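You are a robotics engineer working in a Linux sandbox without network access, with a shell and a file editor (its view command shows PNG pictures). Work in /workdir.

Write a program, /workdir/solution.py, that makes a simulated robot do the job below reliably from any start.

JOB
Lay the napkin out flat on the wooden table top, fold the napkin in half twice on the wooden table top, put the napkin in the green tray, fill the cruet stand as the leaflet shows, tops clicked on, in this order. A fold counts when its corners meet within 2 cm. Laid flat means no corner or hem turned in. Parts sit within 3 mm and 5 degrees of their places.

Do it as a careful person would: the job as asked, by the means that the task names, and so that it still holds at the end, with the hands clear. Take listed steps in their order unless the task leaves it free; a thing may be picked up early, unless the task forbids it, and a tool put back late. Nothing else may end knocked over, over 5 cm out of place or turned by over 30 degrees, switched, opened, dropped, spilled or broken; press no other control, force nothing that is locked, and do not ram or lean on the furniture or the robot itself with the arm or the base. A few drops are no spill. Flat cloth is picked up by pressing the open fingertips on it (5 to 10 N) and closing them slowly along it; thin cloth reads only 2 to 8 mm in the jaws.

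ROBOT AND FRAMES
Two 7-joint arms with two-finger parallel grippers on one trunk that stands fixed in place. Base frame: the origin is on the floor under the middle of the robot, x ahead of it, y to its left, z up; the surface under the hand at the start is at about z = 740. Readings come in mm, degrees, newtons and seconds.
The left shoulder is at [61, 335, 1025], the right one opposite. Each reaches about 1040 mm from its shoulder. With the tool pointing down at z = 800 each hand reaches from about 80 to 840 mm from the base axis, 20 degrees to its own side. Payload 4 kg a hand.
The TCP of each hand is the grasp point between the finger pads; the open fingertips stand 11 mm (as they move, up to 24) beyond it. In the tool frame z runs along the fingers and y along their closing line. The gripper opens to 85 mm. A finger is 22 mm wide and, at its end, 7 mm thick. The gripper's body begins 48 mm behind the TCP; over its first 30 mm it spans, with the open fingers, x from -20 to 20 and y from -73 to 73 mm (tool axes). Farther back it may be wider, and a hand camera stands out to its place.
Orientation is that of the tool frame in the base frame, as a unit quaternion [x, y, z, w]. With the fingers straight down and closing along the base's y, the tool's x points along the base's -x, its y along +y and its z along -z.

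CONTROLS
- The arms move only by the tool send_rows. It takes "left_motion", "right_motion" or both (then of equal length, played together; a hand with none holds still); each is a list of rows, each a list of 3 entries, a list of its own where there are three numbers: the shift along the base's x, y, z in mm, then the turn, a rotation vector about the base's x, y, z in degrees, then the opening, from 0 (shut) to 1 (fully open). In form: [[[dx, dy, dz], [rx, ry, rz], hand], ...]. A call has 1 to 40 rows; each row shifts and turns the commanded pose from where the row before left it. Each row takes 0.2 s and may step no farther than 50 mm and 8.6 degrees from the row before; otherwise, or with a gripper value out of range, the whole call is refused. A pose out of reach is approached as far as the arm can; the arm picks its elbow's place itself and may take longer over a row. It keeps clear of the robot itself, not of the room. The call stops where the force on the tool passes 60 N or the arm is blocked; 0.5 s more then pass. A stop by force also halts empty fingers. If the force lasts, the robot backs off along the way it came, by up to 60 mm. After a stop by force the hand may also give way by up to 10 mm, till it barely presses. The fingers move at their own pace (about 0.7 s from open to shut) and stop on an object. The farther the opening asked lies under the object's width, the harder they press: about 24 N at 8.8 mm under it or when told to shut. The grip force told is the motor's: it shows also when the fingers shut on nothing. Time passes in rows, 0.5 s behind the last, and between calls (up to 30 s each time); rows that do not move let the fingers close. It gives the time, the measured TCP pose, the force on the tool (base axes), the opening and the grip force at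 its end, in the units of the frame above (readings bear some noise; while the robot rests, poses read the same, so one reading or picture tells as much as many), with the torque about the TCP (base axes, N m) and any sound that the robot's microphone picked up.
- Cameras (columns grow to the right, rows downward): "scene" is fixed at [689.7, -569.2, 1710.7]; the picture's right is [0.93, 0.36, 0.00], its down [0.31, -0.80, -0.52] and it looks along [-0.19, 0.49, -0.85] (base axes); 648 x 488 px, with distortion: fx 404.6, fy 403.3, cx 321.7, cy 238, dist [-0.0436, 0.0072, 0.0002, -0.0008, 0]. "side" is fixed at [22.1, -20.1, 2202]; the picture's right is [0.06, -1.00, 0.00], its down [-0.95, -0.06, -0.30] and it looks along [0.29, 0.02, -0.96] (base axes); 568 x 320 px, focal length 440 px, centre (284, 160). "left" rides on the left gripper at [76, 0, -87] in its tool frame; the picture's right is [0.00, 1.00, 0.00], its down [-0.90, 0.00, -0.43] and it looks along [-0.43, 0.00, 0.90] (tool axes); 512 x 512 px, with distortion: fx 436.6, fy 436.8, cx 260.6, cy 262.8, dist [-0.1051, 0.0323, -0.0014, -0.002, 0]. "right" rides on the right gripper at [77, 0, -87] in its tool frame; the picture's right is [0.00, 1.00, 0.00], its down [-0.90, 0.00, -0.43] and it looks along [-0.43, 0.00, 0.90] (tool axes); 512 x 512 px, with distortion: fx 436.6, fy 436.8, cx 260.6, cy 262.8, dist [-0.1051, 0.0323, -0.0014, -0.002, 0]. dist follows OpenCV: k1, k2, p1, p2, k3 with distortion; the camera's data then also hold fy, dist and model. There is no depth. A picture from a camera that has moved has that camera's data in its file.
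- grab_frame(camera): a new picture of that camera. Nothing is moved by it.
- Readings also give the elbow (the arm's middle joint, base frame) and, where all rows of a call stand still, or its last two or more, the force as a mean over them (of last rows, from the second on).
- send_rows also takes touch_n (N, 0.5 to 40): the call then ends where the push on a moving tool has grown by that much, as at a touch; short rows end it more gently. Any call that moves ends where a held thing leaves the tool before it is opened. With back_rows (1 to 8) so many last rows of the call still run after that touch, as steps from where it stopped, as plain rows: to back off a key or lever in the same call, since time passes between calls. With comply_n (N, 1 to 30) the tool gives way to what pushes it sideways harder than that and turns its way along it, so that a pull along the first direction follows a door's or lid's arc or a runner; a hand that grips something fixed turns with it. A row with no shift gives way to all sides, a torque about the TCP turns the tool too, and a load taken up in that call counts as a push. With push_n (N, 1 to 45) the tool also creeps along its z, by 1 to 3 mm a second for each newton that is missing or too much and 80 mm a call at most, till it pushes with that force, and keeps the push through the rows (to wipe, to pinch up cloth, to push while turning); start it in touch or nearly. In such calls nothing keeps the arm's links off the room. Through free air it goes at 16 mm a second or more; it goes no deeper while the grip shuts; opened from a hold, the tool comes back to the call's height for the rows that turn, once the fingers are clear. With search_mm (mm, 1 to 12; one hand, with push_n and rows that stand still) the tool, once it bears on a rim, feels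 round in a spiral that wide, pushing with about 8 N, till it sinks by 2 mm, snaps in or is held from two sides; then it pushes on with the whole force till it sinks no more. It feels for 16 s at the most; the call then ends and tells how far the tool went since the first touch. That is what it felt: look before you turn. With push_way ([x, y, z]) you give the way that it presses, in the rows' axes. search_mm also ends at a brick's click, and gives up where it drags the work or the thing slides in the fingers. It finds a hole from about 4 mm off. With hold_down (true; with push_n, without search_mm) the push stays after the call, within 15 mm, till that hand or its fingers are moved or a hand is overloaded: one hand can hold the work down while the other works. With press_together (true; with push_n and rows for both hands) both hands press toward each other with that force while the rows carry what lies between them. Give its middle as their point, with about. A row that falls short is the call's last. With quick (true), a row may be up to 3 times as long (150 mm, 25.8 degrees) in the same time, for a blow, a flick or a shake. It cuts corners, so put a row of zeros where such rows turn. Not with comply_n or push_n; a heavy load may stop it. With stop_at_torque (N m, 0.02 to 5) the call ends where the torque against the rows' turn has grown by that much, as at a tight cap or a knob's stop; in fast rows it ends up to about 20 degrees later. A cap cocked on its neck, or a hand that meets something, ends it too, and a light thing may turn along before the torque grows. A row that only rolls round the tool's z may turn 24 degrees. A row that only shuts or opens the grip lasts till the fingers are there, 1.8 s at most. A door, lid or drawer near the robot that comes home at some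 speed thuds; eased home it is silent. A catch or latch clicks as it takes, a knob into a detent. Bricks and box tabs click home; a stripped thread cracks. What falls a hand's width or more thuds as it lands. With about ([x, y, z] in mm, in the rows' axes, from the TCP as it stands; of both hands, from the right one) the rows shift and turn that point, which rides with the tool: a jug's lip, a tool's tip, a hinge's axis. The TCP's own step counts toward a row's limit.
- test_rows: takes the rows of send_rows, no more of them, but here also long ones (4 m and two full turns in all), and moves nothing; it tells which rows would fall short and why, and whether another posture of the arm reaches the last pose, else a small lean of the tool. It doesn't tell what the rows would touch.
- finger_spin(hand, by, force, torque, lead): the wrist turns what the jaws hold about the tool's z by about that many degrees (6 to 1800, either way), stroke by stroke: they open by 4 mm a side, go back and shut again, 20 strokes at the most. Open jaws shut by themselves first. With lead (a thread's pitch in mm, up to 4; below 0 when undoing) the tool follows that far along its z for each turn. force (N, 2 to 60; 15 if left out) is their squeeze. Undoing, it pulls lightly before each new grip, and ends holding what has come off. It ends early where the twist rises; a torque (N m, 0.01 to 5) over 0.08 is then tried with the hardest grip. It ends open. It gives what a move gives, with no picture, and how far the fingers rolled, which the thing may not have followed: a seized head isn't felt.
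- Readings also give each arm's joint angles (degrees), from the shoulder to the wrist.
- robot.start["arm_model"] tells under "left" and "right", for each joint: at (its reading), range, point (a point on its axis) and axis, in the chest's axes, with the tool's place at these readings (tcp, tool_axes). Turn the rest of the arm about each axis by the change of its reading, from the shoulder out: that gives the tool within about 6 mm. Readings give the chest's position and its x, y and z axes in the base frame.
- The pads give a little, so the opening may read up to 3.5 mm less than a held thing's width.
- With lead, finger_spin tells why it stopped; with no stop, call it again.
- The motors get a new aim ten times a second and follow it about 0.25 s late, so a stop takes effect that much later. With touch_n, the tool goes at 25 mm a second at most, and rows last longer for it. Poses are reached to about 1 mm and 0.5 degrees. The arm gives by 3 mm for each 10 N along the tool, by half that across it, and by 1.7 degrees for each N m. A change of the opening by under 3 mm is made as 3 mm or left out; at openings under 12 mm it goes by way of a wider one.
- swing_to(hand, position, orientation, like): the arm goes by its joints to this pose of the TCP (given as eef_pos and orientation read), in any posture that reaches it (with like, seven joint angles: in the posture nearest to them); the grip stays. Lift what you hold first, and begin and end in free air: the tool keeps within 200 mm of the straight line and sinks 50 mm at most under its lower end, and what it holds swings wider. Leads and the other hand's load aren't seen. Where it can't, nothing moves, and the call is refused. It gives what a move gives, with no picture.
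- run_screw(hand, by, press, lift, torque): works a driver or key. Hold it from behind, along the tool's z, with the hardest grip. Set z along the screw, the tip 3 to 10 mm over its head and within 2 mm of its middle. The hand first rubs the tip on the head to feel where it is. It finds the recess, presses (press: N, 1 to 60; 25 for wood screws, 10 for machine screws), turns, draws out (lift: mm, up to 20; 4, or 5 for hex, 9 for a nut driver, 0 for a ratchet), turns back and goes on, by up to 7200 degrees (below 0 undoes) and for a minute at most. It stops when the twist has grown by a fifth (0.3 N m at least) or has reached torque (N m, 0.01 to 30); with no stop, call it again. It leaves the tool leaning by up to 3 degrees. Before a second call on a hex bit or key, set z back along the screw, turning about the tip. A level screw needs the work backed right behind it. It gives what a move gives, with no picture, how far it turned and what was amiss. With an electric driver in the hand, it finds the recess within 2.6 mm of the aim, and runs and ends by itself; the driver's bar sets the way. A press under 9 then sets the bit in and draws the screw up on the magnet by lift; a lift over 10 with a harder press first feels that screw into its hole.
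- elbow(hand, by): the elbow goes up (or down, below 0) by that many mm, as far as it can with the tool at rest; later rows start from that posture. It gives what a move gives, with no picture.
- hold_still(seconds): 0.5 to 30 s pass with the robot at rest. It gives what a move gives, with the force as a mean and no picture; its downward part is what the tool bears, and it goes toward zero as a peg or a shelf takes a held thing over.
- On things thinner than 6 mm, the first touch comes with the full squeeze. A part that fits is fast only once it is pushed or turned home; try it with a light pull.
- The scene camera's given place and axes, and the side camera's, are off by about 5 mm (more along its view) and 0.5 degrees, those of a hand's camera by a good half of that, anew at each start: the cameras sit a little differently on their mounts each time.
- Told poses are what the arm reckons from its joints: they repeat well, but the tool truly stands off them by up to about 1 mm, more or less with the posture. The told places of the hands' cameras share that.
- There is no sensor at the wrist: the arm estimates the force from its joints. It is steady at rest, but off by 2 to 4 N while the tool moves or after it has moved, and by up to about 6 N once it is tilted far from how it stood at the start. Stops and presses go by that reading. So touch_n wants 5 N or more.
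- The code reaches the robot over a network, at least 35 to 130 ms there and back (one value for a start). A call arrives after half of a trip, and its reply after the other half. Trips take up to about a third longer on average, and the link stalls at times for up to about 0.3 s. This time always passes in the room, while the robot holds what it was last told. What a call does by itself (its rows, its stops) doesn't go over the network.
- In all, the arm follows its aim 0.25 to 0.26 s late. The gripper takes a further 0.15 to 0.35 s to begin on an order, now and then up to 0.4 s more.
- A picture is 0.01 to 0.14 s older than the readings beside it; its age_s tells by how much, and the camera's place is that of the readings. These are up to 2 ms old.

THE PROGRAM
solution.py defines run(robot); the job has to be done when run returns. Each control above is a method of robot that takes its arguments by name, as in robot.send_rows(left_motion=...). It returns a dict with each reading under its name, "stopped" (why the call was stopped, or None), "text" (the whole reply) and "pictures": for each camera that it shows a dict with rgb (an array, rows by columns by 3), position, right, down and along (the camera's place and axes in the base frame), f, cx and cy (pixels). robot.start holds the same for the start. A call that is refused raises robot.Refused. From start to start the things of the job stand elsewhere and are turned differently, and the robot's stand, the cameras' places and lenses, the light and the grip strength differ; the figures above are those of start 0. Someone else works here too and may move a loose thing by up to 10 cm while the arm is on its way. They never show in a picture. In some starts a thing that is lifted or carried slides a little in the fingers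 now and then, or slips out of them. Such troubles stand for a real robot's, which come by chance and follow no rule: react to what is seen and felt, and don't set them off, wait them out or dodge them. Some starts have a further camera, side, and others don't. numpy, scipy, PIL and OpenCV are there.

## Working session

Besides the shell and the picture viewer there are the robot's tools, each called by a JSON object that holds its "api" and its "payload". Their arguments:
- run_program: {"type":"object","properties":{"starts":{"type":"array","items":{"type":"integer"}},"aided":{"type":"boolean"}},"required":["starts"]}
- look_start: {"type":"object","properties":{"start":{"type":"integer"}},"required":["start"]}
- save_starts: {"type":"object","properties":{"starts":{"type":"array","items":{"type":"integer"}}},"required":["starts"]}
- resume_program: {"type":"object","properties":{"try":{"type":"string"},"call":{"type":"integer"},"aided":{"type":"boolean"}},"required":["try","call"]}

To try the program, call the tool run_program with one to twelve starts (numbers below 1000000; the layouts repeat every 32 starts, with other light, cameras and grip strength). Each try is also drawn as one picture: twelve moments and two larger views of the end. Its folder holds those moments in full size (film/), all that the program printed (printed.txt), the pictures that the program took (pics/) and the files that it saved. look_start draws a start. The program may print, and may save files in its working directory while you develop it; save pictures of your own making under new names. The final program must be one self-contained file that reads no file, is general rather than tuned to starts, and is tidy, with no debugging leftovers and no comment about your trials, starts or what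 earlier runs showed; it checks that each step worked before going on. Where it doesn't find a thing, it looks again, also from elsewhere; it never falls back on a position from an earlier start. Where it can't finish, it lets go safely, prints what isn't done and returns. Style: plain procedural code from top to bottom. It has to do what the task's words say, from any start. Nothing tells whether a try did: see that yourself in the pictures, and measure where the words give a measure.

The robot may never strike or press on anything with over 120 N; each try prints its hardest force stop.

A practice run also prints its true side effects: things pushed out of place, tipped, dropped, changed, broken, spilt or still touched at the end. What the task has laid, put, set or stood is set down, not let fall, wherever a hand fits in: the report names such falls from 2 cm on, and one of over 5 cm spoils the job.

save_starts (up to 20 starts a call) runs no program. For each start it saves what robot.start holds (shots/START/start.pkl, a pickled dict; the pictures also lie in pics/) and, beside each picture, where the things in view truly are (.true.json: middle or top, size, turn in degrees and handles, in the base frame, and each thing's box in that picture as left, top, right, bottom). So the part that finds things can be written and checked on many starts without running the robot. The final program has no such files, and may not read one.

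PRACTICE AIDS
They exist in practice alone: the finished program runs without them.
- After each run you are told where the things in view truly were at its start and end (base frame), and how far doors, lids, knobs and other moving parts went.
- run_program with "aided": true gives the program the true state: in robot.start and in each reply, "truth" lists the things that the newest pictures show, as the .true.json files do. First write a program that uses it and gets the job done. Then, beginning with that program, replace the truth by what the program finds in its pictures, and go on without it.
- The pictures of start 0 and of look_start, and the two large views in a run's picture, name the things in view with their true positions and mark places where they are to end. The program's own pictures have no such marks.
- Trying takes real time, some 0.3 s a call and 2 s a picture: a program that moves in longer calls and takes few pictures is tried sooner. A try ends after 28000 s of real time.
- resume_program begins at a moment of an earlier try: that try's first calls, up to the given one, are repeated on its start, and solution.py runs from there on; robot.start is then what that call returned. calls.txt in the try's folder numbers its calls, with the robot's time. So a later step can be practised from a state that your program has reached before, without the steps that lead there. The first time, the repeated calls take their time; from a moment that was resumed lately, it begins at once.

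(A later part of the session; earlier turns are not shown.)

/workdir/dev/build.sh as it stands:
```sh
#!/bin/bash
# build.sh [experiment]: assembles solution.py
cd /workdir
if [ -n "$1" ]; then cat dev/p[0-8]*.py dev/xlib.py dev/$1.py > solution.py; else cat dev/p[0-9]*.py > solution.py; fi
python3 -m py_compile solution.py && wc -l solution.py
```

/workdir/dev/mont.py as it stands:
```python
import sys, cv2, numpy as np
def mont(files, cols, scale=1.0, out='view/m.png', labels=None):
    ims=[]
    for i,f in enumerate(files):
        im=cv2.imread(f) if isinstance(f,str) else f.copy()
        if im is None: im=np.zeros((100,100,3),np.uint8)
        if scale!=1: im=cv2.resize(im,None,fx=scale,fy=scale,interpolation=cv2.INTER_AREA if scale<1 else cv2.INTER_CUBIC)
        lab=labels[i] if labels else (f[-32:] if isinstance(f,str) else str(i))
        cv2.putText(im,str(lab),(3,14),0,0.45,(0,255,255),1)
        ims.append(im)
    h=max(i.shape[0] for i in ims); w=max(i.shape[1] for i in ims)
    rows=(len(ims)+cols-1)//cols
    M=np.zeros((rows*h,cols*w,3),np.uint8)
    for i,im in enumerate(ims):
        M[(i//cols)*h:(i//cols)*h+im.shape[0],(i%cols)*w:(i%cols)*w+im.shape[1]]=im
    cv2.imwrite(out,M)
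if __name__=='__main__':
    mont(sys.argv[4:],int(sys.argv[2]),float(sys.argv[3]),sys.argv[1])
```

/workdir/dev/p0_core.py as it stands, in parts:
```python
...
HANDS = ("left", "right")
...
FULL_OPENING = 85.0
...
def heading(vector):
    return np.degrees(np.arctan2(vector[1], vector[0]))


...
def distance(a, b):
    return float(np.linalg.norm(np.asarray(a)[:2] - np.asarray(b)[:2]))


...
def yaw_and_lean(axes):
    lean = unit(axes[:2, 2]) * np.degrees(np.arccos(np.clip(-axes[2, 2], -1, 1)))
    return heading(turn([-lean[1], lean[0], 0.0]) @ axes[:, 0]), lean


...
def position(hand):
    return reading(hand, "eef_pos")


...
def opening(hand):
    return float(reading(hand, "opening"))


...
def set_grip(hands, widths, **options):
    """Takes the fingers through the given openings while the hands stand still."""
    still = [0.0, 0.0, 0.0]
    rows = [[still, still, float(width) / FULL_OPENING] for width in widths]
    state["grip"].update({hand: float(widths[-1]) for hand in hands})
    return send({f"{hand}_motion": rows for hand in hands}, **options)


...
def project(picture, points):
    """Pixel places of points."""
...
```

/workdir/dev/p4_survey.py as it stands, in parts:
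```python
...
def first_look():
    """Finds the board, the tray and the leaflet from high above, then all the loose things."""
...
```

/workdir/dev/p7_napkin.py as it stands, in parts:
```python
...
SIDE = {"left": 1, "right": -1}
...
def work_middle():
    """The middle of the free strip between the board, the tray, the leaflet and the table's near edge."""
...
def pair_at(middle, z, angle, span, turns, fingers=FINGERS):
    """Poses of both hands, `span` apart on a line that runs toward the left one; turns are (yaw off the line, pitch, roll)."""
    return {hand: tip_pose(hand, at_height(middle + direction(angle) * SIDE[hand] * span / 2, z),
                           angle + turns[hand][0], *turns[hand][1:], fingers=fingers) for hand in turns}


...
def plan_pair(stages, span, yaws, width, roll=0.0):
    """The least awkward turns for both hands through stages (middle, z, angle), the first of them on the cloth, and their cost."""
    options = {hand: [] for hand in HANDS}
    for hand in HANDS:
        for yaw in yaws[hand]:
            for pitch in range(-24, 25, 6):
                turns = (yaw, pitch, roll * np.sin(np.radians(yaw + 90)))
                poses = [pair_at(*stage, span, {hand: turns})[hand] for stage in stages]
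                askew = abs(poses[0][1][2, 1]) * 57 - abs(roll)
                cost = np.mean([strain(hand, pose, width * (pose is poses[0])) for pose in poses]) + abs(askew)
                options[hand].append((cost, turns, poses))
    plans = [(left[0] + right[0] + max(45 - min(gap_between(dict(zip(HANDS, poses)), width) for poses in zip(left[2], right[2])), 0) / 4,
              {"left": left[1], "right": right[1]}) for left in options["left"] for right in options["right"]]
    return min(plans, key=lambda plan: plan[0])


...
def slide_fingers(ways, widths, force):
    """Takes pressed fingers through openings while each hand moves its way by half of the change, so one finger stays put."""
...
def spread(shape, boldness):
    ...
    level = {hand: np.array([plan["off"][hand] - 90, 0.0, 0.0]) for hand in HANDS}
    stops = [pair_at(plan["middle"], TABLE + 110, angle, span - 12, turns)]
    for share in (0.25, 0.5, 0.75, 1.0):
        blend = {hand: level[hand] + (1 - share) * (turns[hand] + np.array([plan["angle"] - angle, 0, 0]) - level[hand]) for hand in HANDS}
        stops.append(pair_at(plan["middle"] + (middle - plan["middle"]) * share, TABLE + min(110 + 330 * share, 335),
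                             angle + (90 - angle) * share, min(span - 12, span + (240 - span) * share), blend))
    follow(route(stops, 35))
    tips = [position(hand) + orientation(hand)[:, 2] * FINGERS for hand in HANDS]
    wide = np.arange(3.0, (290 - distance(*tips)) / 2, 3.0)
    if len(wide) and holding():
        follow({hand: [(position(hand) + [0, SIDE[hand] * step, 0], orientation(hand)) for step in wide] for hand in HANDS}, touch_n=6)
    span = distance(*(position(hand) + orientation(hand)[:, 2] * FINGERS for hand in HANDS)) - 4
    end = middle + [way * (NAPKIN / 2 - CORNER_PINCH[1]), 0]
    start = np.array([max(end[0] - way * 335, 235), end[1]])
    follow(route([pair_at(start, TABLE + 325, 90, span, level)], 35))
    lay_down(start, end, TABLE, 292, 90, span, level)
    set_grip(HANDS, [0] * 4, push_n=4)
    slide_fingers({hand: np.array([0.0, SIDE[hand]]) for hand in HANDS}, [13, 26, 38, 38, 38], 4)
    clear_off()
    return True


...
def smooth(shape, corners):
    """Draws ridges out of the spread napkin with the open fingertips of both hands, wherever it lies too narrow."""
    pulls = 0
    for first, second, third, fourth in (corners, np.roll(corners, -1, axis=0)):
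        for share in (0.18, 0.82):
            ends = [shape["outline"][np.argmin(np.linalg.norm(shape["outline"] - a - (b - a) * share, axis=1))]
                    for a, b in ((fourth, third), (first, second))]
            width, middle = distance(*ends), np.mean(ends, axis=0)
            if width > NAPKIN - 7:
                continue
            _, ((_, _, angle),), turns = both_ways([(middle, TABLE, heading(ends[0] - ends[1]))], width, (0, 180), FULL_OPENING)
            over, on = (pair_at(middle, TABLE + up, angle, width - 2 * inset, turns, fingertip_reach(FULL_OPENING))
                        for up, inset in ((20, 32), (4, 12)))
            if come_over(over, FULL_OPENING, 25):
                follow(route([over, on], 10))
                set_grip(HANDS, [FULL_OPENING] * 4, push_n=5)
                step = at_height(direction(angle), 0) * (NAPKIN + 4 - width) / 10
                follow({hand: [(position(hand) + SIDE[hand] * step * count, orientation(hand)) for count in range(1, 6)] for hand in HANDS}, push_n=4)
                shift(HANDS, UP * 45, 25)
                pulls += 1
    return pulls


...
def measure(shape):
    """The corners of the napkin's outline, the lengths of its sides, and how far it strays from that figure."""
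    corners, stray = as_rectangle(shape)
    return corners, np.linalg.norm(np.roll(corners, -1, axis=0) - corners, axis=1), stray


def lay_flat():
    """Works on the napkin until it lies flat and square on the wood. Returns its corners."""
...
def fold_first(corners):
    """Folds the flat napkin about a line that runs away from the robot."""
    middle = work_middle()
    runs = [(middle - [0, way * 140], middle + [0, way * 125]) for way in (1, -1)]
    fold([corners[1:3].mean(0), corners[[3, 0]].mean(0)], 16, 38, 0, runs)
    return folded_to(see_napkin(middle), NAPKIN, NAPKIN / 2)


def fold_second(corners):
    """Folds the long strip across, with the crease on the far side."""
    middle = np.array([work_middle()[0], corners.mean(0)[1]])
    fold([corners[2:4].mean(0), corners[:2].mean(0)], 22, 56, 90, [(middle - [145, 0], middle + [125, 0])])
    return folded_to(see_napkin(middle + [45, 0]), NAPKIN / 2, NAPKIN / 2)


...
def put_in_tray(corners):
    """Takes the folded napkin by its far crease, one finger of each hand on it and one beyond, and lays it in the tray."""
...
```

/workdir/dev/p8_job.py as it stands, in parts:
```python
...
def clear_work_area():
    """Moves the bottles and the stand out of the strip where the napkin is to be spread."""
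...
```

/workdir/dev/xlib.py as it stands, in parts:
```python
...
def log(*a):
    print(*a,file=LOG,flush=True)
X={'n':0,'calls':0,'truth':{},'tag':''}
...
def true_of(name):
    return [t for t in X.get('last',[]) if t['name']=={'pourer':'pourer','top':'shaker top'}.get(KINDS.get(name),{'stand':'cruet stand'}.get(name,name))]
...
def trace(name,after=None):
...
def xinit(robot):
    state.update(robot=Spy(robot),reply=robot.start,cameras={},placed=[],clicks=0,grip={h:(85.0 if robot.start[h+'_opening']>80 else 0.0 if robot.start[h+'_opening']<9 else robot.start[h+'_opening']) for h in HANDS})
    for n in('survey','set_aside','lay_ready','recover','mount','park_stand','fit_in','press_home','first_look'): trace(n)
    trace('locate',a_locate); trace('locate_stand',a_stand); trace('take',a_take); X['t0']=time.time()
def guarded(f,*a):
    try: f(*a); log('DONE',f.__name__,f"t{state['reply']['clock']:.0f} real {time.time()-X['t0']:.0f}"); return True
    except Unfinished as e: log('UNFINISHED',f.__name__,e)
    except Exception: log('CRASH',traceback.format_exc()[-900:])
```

```bash
cd /workdir/dev; python3 - <<'E'
p='p7_napkin.py'; s=open(p).read()
s=s.replace("heading(ends[0] - ends[1]))], width, (0, 180), FULL_OPENING)","heading(ends[0] - ends[1]))], width - 64, (0, 180), FULL_OPENING)")
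s=s.replace("max(45 - min(gap_between","max(38 - min(gap_between")
s=s.replace("(290 - distance(*tips))","(276 - distance(*tips))")
s=s.replace('''    set_grip(HANDS, [0] * 4, push_n=4)
    slide_fingers({hand: np.array([0.0, SIDE[hand]]) for hand in HANDS}, [13, 26, 38, 38, 38], 4)
''','''    if span < 255:
        set_grip(HANDS, [0] * 4, push_n=4)
        slide_fingers({hand: np.array([0.0, SIDE[hand]]) for hand in HANDS}, [13, 26, 38, 38, 38], 4)
''')
open(p,'w').write(s)
p='xlib.py'; s=open(p).read()
s=s.replace("clicks=0,grip","clicks=0,random=np.random.default_rng(0),grip")
s+='''
def plan_png(shape,tag,marks=()):
    p=shape['picture']; o=np.arange(-200,200,1.0); mid=(shape['outline'].min(0)+shape['outline'].max(0))/2; P=np.stack(np.meshgrid(mid[0]-o,mid[1]-o,[741.],indexing='ij'),-1)[:,:,0]
    im=cv2.remap(p['rgb'][:,:,::-1].copy(),project(p,P).astype(np.float32),None,cv2.INTER_CUBIC); px=lambda q:(int(round(mid[1]-q[1]+200)),int(round(mid[0]-q[0]+200)))
    for q in shape['outline'][::5]: cv2.circle(im,px(q),0,(255,255,0),-1)
    for i,q in enumerate(shape['truth'].get('own_corners',[])): cv2.putText(im,str(i),px(q),0,0.45,(255,0,0),2); cv2.circle(im,px(q),2,(255,0,0),-1)
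    for a,b,col in marks: cv2.line(im,px(a),px(b),col,2)
    cv2.putText(im,tag,(4,392),0,0.6,(0,255,255),2); cv2.imwrite(shape['file'],im)
def a_see(shape,*a):
    T=true_of('napkin'); t=shape['truth']=T[0] if T else {}; c,sides,stray=measure(shape); shape['file']='n'+X['file'][1:4]+'.png'; X['shape']=shape
    C=np.array(t.get('own_corners',np.zeros((4,3)))); d=lambda i,j:round(distance(C[i],C[j])); D=sorted(d(i,j) for i in range(4) for j in range(i))
    shape['tag']=f"{t.get('lies_open')} "+(f"gap {D[-1]}" if D[-1]<60 else f"gaps {D[0]},{D[1]}" if D[1]<60 else '')+f" st{stray:.0f}"; plan_png(shape,shape['tag'])
    log('  SEE',shape['file'],shape['tag'],'sides',sides.round(),'z',C[:,2]-740,'top',t.get('top_z'),'mid',c.mean(0).round())
def a_pinch(r,poses,width,*a):
    log('  pinch',r,width,*(f"{h[0]} yaw {yaw_and_lean(p[1])[0]:.0f} lean {np.linalg.norm(yaw_and_lean(p[1])[1]):.0f} o{opening(h)}" for h,p in poses.items()))
    if 'shape' in X: plan_png(X['shape'],X['shape']['tag'],[((p[0]+p[1][:,2]*24-p[1][:,1]*width/2),(p[0]+p[1][:,2]*24+p[1][:,1]*width/2),(0,255,0) if h=='left' else (255,0,255)) for h,p in poses.items()])
def a_corners(r,*a): log('  corners',*(f"{k['score']:.2f}{k['red']}:{np.argmin(D)}/{D.min():.0f}".replace(', ','') for k in r[:5] for D in [np.linalg.norm(np.array(X['shape']['truth'].get('own_corners',np.zeros((4,3))))[:,:2]-k['point'],axis=1)]))
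def a_lay(r,start,end,floor,hang,angle,span,turns):
    log('  laid',start.round(),end.round(),f'span {span:.0f}',*(f"{h[0]} o{opening(h)} err {np.linalg.norm(position(h)-pair_at(end,floor+6,angle,span,turns)[h][0]):.0f}" for h in turns))
def napkin_traces():
    for n in('spread','smooth','fetch_napkin','fold_first','fold_second','put_in_tray','uncover_stand'): trace(n)
    trace('see_napkin',a_see); trace('pinch',a_pinch); trace('true_corners',a_corners); trace('lay_down',a_lay)
'''
open(p,'w').write(s)
E
cat > x5.py <<'E'
def job():
    first_look(); clear_work_area(); log('middle',work_middle())
    corners=fold_first(lay_flat()); log('fold1',corners is not None)
    corners=fold_second(measure(X['shape'])[0]); log('fold2',corners is not None)
    log('tray',put_in_tray(measure(X['shape'])[0]))
def run(robot):
    xinit(robot); napkin_traces(); guarded(job); guarded(rest,'left')
E
timeout 550 python3 mock2.py 2 7 | cut -c1-250; cd ..; dev/build.sh x5
```

```text
2 [ 462. -100.] s0[34s gap21 l-20/0 r-102/0] s-[28s ] s+[28s ] sm[52s ] f1[25s ] f2[27s gap37 l90/6 r-90/0] tr[30s lean25 l90/25 r90/20] 1s
7 [ 536. -174.] s0[33s lean22 l-20/22 r-102/0] s-[28s ] s+[28s ] sm[52s ] f1[24s ] f2[27s gap37 l90/6 r-90/0] tr[28s gap38 lean20 l90/20 r90/20] 1s
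1866 solution.py
```

{"api": "run_program", "payload": {"starts": [66,64], "aided": true}}

```text
start 66: the program ran to its end; ended at 362 s after 219 calls; force stops 0; side effects: none; picture: runs/024_start66/film.png
truly, at the start (base frame, mm): napkin middle [413.0, -123.0, 754.0], its own corners [[389.0, -79.0, 741.0], [451.0, -65.0, 788.0], [554.0, -161.0, 741.0], [339.0, -196.0, 741.0]], 35% lying open; wooden table top top [585.0, -285.0, 740.0], turned -90.0 degrees; napkin tray top [331.0, 219.0, 745.0], turned -90.0 degrees; cruet stand middle [308.0, -381.0, 761.0], turned 28.0 degrees; oil cruet middle [475.0, -260.0, 794.0], turned 125.0 degrees; vinegar cruet middle [566.0, -471.0, 802.0], turned -141.0 degrees; cheese shaker middle [482.0, -365.0, 784.0], turned 81.0 degrees; chili shaker middle [475.0, -497.0, 784.0], turned 147.0 degrees; pourer middle [262.0, -571.0, 753.0], turned -100.0 degrees; pourer middle [379.0, -608.0, 753.0], turned 142.0 degrees; shaker top middle [454.0, -619.0, 748.0], turned 133.0 degrees; shaker top middle [585.0, -613.0, 748.0], turned -24.0 degrees; white serving board middle [425.0, -425.0, 744.0], turned -90.0 degrees; green tray middle [331.0, 219.0, 751.0], turned -90.0 degrees; cruet leaflet middle [756.0, -263.0, 873.0], turned -93.0 degrees
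truly, at the end (base frame, mm): napkin middle [527.0, -44.0, 744.0], its own corners [[448.0, -116.0, 745.0], [468.0, -124.0, 743.0], [476.0, -130.0, 741.0], [447.0, -113.0, 744.0]], 26% lying open; wooden table top top [585.0, -285.0, 740.0], turned -90.0 degrees; napkin tray top [331.0, 219.0, 745.0], turned -90.0 degrees; cruet stand middle [306.0, -715.0, 753.0], turned 27.0 degrees; oil cruet middle [562.0, -389.0, 802.0], turned 125.0 degrees; vinegar cruet middle [566.0, -471.0, 802.0], turned -141.0 degrees; cheese shaker middle [475.0, -388.0, 784.0], turned 81.0 degrees; chili shaker middle [475.0, -497.0, 784.0], turned 147.0 degrees; pourer middle [262.0, -571.0, 753.0], turned -100.0 degrees; pourer middle [379.0, -608.0, 753.0], turned 142.0 degrees; shaker top middle [454.0, -619.0, 748.0], turned 133.0 degrees; shaker top middle [585.0, -613.0, 748.0], turned -24.0 degrees; white serving board middle [425.0, -425.0, 744.0], turned -90.0 degrees; green tray middle [331.0, 219.0, 751.0], turned -90.0 degrees; cruet leaflet middle [756.0, -263.0, 873.0], turned -93.0 degrees; yellow t-shirt middle [555.0, 629.0, 742.0], its own corners (two of the hem, then the upper outer ends) [[721.0, 861.0, 742.0], [388.0, 861.0, 742.0], [302.0, 514.0, 743.0], [807.0, 514.0, 743.0]], the middle of its top edge [555.0, 426.0, 742.0], 100% lying open

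start 64: the program ran to its end; ended at 854 s after 493 calls; force stops 0; side effects: none; picture: runs/024_start64/film.png
truly, at the start (base frame, mm): napkin middle [419.0, 5.0, 757.0], its own corners [[390.0, 35.0, 741.0], [473.0, 78.0, 761.0], [559.0, 19.0, 741.0], [340.0, -84.0, 747.0]], 32% lying open; wooden table top top [635.0, -135.0, 740.0], turned -90.0 degrees; napkin tray top [421.0, 302.0, 745.0], turned -91.0 degrees; cruet stand middle [383.0, -164.0, 761.0], turned 135.0 degrees; oil cruet middle [570.0, -203.0, 802.0], turned -18.0 degrees; vinegar cruet middle [731.0, -324.0, 762.0], turned 91.0 degrees; cheese shaker middle [594.0, -105.0, 776.0], turned -71.0 degrees; chili shaker middle [527.0, -275.0, 784.0], turned -90.0 degrees; pourer middle [403.0, -418.0, 750.0], turned -135.0 degrees; pourer middle [420.0, -472.0, 753.0], turned -115.0 degrees; shaker top middle [510.0, -357.0, 756.0], turned -90.0 degrees; shaker top middle [528.0, -486.0, 748.0], turned 5.0 degrees; white serving board middle [475.0, -275.0, 744.0], turned -90.0 degrees; green tray middle [421.0, 302.0, 751.0], turned -91.0 degrees; cruet leaflet middle [796.0, -44.0, 873.0], turned -90.0 degrees
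truly, at the end (base frame, mm): napkin middle [577.0, 45.0, 752.0], its own corners [[605.0, -121.0, 746.0], [505.0, 121.0, 756.0], [508.0, 11.0, 749.0], [512.0, 48.0, 746.0]], 24% lying open; wooden table top top [635.0, -135.0, 740.0], turned -90.0 degrees; napkin tray top [421.0, 302.0, 745.0], turned -91.0 degrees; cruet stand middle [358.0, -598.0, 753.0], turned 136.0 degrees; oil cruet middle [613.0, -238.0, 802.0], turned -18.0 degrees; vinegar cruet middle [731.0, -324.0, 762.0], turned 91.0 degrees; cheese shaker middle [607.0, -326.0, 784.0], turned -71.0 degrees; chili shaker middle [527.0, -275.0, 784.0], turned -90.0 degrees; pourer middle [403.0, -418.0, 750.0], turned -135.0 degrees; pourer middle [420.0, -472.0, 753.0], turned -115.0 degrees; shaker top middle [510.0, -357.0, 756.0], turned -90.0 degrees; shaker top middle [528.0, -486.0, 748.0], turned 5.0 degrees; cruet leaflet middle [796.0, -44.0, 873.0], turned -90.0 degrees; white serving board middle [475.0, -275.0, 744.0], turned -90.0 degrees; green tray middle [421.0, 302.0, 751.0], turned -91.0 degrees
```

```bash
cd /workdir; grep -v '^    c' runs/024_start66/log.txt | cut -c1-190; python3 dev/mont.py view/m.png 5 0.8 runs/024_start66/n*.png
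```

```text
first_look  c0 t0
survey   c6 t10
  locate oil cruet x005 [ 474. -260.  794.] tilt 0 to 0 s0.80 err [-1.1 -0.3  0. ] tilt 0
  took oil cruet foot [-0.2 -0.  67.9] pitch 0 gf 34.6
set_aside oil cruet 50 c22 t27
  locate cheese shaker x006 [ 481. -365.  784.] tilt 0 to 0 s0.76 err [-0.7  0.2  0. ] tilt 0
  took cheese shaker foot [ 0.4 -0.  58.7] pitch 0 gf 34.9
set_aside cheese shaker 50 c37 t43
uncover_stand  c42 t48
  SEE n007.png 0.35  st53 sides [170. 188. 198. 229.] z [ 1. 48.  1.  1.] top 788.0 mid [ 404. -143.]
park_stand  c50 t64
  stand x008 [ 309. -381.  748.] s0.47 err [0.6 0.5 0. ] -0.8
  stand x009 [ 306. -716.  740.] s0.47 err [-0.4 -1.   0. ] 0.2
middle [ 462.  -101.3]
  SEE n010.png 0.35  st25 sides [195. 122. 203. 258.] z [ 1. 48.  1.  1.] top 788.0 mid [ 409. -152.]
spread {} 0 c72 t90
  corners 0.49(11):2/3 0.43(10):1/58 0.39(01):1/16 0.21(11):3/24 0.18(01):0/66
  pinch True 38 l yaw -52 lean 24 o2.8 r yaw 40 lean 0 o2.0
  laid [ 655. -101.] [ 320. -101.] span 216 l o3.1 err 5 r o2.0 err 1
  SEE n012.png 0.47  st26 sides [137. 308. 250. 218.] z [ 7.  4.  1. 15.] top 766.0 mid [373. -93.]
spread {} 0 c94 t136
  corners 0.44(10):0/49 0.41(11):3/12 0.35(11):1/123 0.28(01):0/20 0.24(11):2/62
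  pinch True 38 l yaw -62 lean 6 o2.0 r yaw 22 lean 0 o2.0
  laid [ 655. -101.] [ 320. -101.] span 220 l o2.0 err 1 r o2.0 err 2
  SEE n014.png 0.54  st62 sides [294. 314. 245. 101.] z [ 8.  1.  1. 14.] top 775.0 mid [ 388. -157.]
spread {} 0 c116 t172
  corners 0.66(11):2/1 0.41(11):3/69 0.31(01):1/54 0.15(10):0/22 0.10(10):3/98
  pinch True 38 l yaw 45 lean 0 o3.1 r yaw 5 lean 0 o2.0
  laid [ 269. -101.] [ 604. -101.] span 271 l o3.1 err 3 r o2.0 err 2
  SEE n016.png 0.4  st54 sides [203.  93. 211. 377.] z [19.  1.  1. 14.] top 767.0 mid [531. -77.]
spread {} 0 c136 t212
  corners 0.67(10):1/0 0.50(00):0/5 0.43(10):3/53 0.19(11):2/1 0.13(11):3/20
  pinch True 38 l yaw -108 lean 0 o2.0 r yaw -46 lean 0 o2.0
  laid [ 655. -101.] [ 320. -101.] span 206 l o2.0 err 1 r o2.0 err 2
  SEE n017.png 0.92  st20 sides [293. 286. 314. 315.] z [8. 1. 1. 4.] top 757.0 mid [ 460. -105.]
smooth {}  c155 t250
  SEE n018.png 0.96  st7 sides [313. 304. 308. 305.] z [1. 1. 1. 9.] top 749.0 mid [ 456. -103.]
fold_first  c172 t275
  pinch True 38 l yaw -2 lean 0 o2.0 r yaw -2 lean 0 o1.7
  laid [ 462. -241.] [462.  24.] span 284 l o2.0 err 1 r o1.7 err 1
  SEE n019.png 0.49 gaps 13,21 st14 sides [313. 155. 318. 151.] z [1. 2. 3. 1.] top 760.0 mid [468. -38.]
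fold1 False
fold_second  c188 t306
  pinch True 56 l yaw 95 lean 0 o3.9 r yaw -85 lean 12 o2.8
  laid [317. -38.] [587. -38.] span 111 l o3.9 err 1 r o2.8 err 1
  SEE n020.png 0.26 gap 34 st12 sides [154. 160. 172. 156.] z [5. 3. 1. 4.] top 771.0 mid [527. -44.]
fold2 False
put_in_tray  c204 t344
    test: left hand would fall short: row 10 (row 10: the arm would meet the other arm; short by 13.0 mm and 4.0 degrees; another posture of the arm reaches the last pose) right ha [ 58.  20
    test: left hand would fall short: row 9, 10 (row 9: the arm would meet the other arm; short by 6.0 mm and 3.0 degrees; another posture of the arm reaches the last pose) right h [ 58.  20
    test: left hand would fall short: row 17, 18 (row 17: the arm would meet the other arm; short by 35.0 mm and 0.0 degrees; another posture of the arm reaches the last pose) righ [ 58.  20
  pinch False 44 l yaw -90 lean 14 o44.5 r yaw 90 lean 8 o44.5
  SEE n022.png 0.26 gap 34 st11 sides [151. 154. 170. 156.] z [5. 3. 1. 4.] top 771.0 mid [526. -43.]
tray (np.False_, None)
DONE job t359 real 1138
DONE rest t362 real 1144
```

View /workdir/view/m.png

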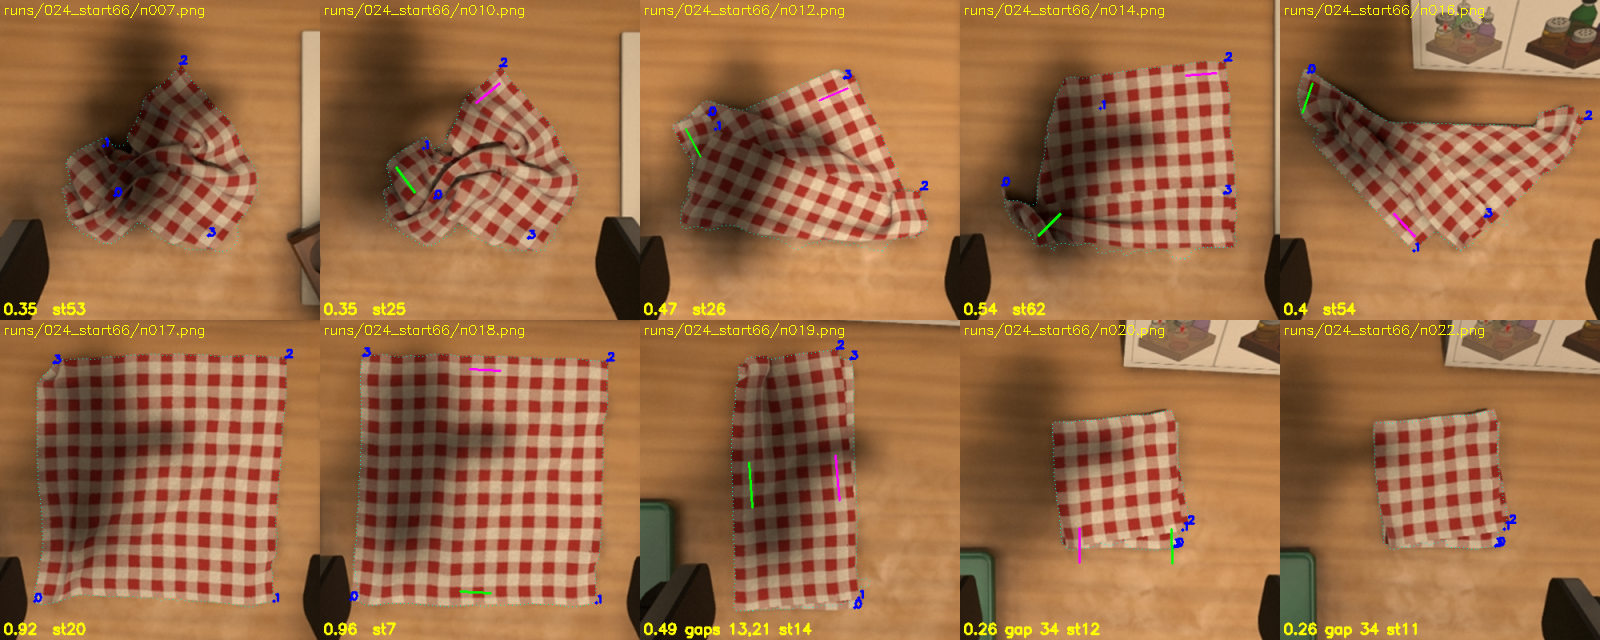

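```bash
cd /workdir; grep -v '^    c' runs/024_start64/log.txt | grep -v laid | sed -n '9,200p' | cut -c1-130 | sed 's/sides.*//' | awk '{printf "%s%s",(/SEE/?"\n":""),$0}' | sed 's/  */ /g; s/{} //; s/lean /\//g; s/yaw //g' | cut -c1-230; python3 dev/mont.py view/m.png 7 0.66 runs/024_start64/n*.png; grep x0 runs/016_start2/log.txt | cut -c1-200;  grep 'o=[0-9]\.' runs/016_start2/log.txt | head -2
```

```text
uncover_stand c42 t51
 SEE n007.png 0.32 st34 fetch_napkin 70 c47 t56 pinch True 50 l 0 /0 o4.5survey c59 t88
 SEE n011.png 0.21 st31 park_stand c75 t105 stand x012 [ 385. -164. 748.] s0.50 err [2.4 0. 0. ] 0.2 stand x013 [ 360. -598. 740.] s0.51 err [2.3 0.1 0. ] -0.4middle [470. 14.6]
 SEE n015.png 0.21 st28 spread 0 c100 t135 corners 0.32(11):2/2 0.31(10):0/26 0.31(11):1/50
 SEE n017.png 0.21 st38 spread 0 c106 t138 corners 0.32(11):1/51 0.30(10):0/27 0.29(11):2/3
 SEE n019.png 0.21 st27 spread 0 c112 t143 corners 0.34(11):1/50 0.30(10):0/25 0.29(11):2/4
 SEE n021.png 0.21 st25 fetch_napkin c118 t146 pinch True 50 l 0 /0 o4.5
 SEE n023.png 0.2 gaps 48,51 st38 spread 0 c134 t179 corners 0.55(00):0/22 0.34(11):3/52 0.31(11):2/4 0.29(11):3/62 0.23(11):1/14
 SEE n025.png 0.2 gaps 48,51 st38 spread 0 c140 t183 corners 0.56(00):0/22 0.33(11):3/63 0.29(11):2/4 0.24(11):3/51 0.21(11):1/14
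 SEE n027.png 0.2 gaps 48,51 st40 spread 0 c146 t187 corners 0.57(00):0/22 0.28(11):2/4 0.25(01):3/55 0.21(11):1/14 0.12(10):1/25
 SEE n029.png 0.2 gaps 48,51 st22 fetch_napkin c152 t191 pinch True 50 l 0 /0 o4.8
 SEE n031.png 0.18 gaps 14,47 st18 spread 0 c168 t221 corners 0.38(00):2/30 0.25(10):1/63 0.16(00):1/15 0.07(11):3/99 0.07(00):3/81
 SEE n033.png 0.18 gaps 14,47 st21 spread 0 c174 t226 corners 0.37(00):2/30 0.27(10):1/63 0.16(00):1/16 0.08(11):3/96 0.07(00):3/78
 SEE n035.png 0.18 gaps 14,47 st18 spread 0 c180 t230 corners 0.38(00):0/32 0.25(10):1/62 0.15(00):1/13 0.08(11):3/97 0.07(00):3/80
 SEE n037.png 0.18 gaps 14,47 st18 fetch_napkin c186 t233 pinch True 50 l 0 /0 o3.2
 SEE n038.png 0.26 gaps 34,49 st24 spread 0 c199 t259 corners 0.83(01):3/0 0.39(10):2/21 pinch True 38 l -122 /0 o1.9 r -84 /0 o2.4
 SEE n040.png 0.26 st41 
 SEE n042.png 0.26 st37 fetch_napkin c227 t316 pinch True 50 l 0 /0 o2.4
 SEE n043.png 0.27 st50 spread 0 c240 t348 corners 0.79(00):0/1 0.54(00):0/57 0.35(10):3/49 0.23(01):1/35 0.14(00):2/32 pinch True 38 l 86 /0 o1.9 r 97 /0 o1.3
 SEE n045.png 0.28 st28 spread 0 c260 t392 corners 0.65(00):0/15 0.14(10):2/75 0.09(01):2/69 0.09(11):2/28 0.08(10):1/60 pinch True 38 l 84 /0 o6.1 r 57 /0 o1.9
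 SEE n047.png 0.33 st43 spread 0 c280 t434 corners 0.66(01):1/2 0.37(00):3/35 0.29(00):0/105 0.25(10):1/94 0.21(01):0/43 pinch True 38 l -53 /0 o1.9 r -61 /0 o1.9
 SEE n049.png 0.55 st21 spread 0 c302 t479 corners 0.45(01):1/3 0.39(00):0/131 0.33(10):0/1 0.22(10):1/116 0.21(11):2/62 pinch True 38 l -66 /0 o1.9 r -71 /0 o1.9
 SEE n050.png 0.73 st37 
 SEE n051.png 0.73 st36 fetch_napkin c324 t519 pinch True 50 l 0 /0 o1.9
 SEE n052.png 0.19 gaps 19,20 st16 spread 0 c337 t549 corners 0.49(00):3/68 0.35(10):2/10 0.30(01):3/111 0.28(10):3/71 0.20(01):0/27 pinch True 38 l -53 /0 o1.3 r 139 /0 o1.9
 SEE n054.png 0.26 gaps 28,36 st26 spread 0 c359 t595 corners 0.87(00):0/1 0.34(10):3/92 0.12(00):1/42 0.11(10):2/9 0.10(11):3/43 pinch True 38 l 20 /0 o1.9 r 87 /24 o1.9 elbow [ -7. 39. -67. 121. 48. 53. -87.] -> [ 19. 23. -25. 1
 SEE n056.png 0.22 st20 spread 0 c382 t637 corners 0.57(00):0/2 0.35(00):0/36 0.33(01):1/8 0.16(01):3/54 0.12(00):3/58 pinch True 38 l 3 /6 o1.9 r 26 /0 o1.9 elbow [ -6. 66. -70. 68. 60. 83. -55.] -> [ 12. 49. -18. 69. 15. 64. -30
 SEE n057.png 0.51 st37 spread 0 c402 t683 corners 0.37(00):1/63 0.30(00):0/7 0.23(00):3/82 0.21(01):2/66 0.21(10):3/104 pinch True 38 l 53 /0 o1.9 r 53 /0 o2.4
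 SEE n059.png 0.44 st28 
 SEE n061.png 0.44 st28 fetch_napkin c428 t722 pinch True 50 l 0 /0 o2.9
 SEE n063.png 0.21 st35 spread 0 c444 t755 corners 0.41(00):0/3 0.33(00):1/42 0.31(01):0/47 0.26(10):2/28 0.20(01):1/103 pinch False 38 l 80 /0 o24.0 r 53 /0 o24.0
 SEE n065.png 0.22 st26 spread 0 c460 t785 corners 0.51(00):0/4 0.33(00):1/40 0.24(00):3/20 0.23(10):1/115 0.09(00):1/61 pinch False 38 l -130 /12 o24.0 r -85 /0 o23.7
 SEE n067.png 0.24 st18 spread 0 c476 t813 corners 0.53(00):0/2 0.39(00):1/42 0.33(01):0/46 0.26(10):1/112 0.22(00):3/19 pinch True 38 l 74 /0 o6.1 r 50 /0 o2.4 elbow [ -6. 66. -70. 68. 60. 83. -55.] -> [ 15. 48. -12. 68. 10. 64. 
x01_left  {'own_corners': [[273.0, -113.0, 742.0], [584.0, -103.0, 753.0], [591.0, -102.0, 741.0], [275.0, -112.0, 741.0]], 'lies_open': 0.52, 'top_z': 754.0}
x02_scene hang {'own_corners': [[265.0, -103.0, 765.0], [314.0, -109.0, 770.0], [266.0, -111.0, 758.0], [265.0, -102.0, 758.0]], 'lies_open': 0.09, 'top_z': 916.0}
x03_scene laid {'own_corners': [[378.0, -106.0, 743.0], [405.0, -120.0, 741.0], [382.0, -112.0, 742.0], [376.0, -105.0, 742.0]], 'lies_open': 0.25, 'top_z': 765.0}
x04_left fold2 {'own_corners': [[378.0, -110.0, 743.0], [406.0, -122.0, 741.0], [382.0, -114.0, 742.0], [376.0, -109.0, 742.0]], 'lies_open': 0.25, 'top_z': 769.0}
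x05_scene hang {'own_corners': [[430.0, -96.0, 889.0], [407.0, -120.0, 741.0], [384.0, -115.0, 744.0], [417.0, -22.0, 836.0]], 'lies_open': 0.18, 'top_z': 935.0}
x06_left tray {'own_corners': [[257.0, 154.0, 746.0], [494.0, 132.0, 741.0], [467.0, 116.0, 745.0], [363.0, 213.0, 746.0]], 'lies_open': 0.31, 'top_z': 786.0}
  l t=191.3 p=[428.5, 24.4, 767.1] F=[2.3, -1.1, 7.9] o=1.9 g=34.2 st=
  r t=191.3 p=[430.9, -89.6, 767.1] F=[-1.1, -1.1, 6.8] o=2.6 g=33.7 st=
```

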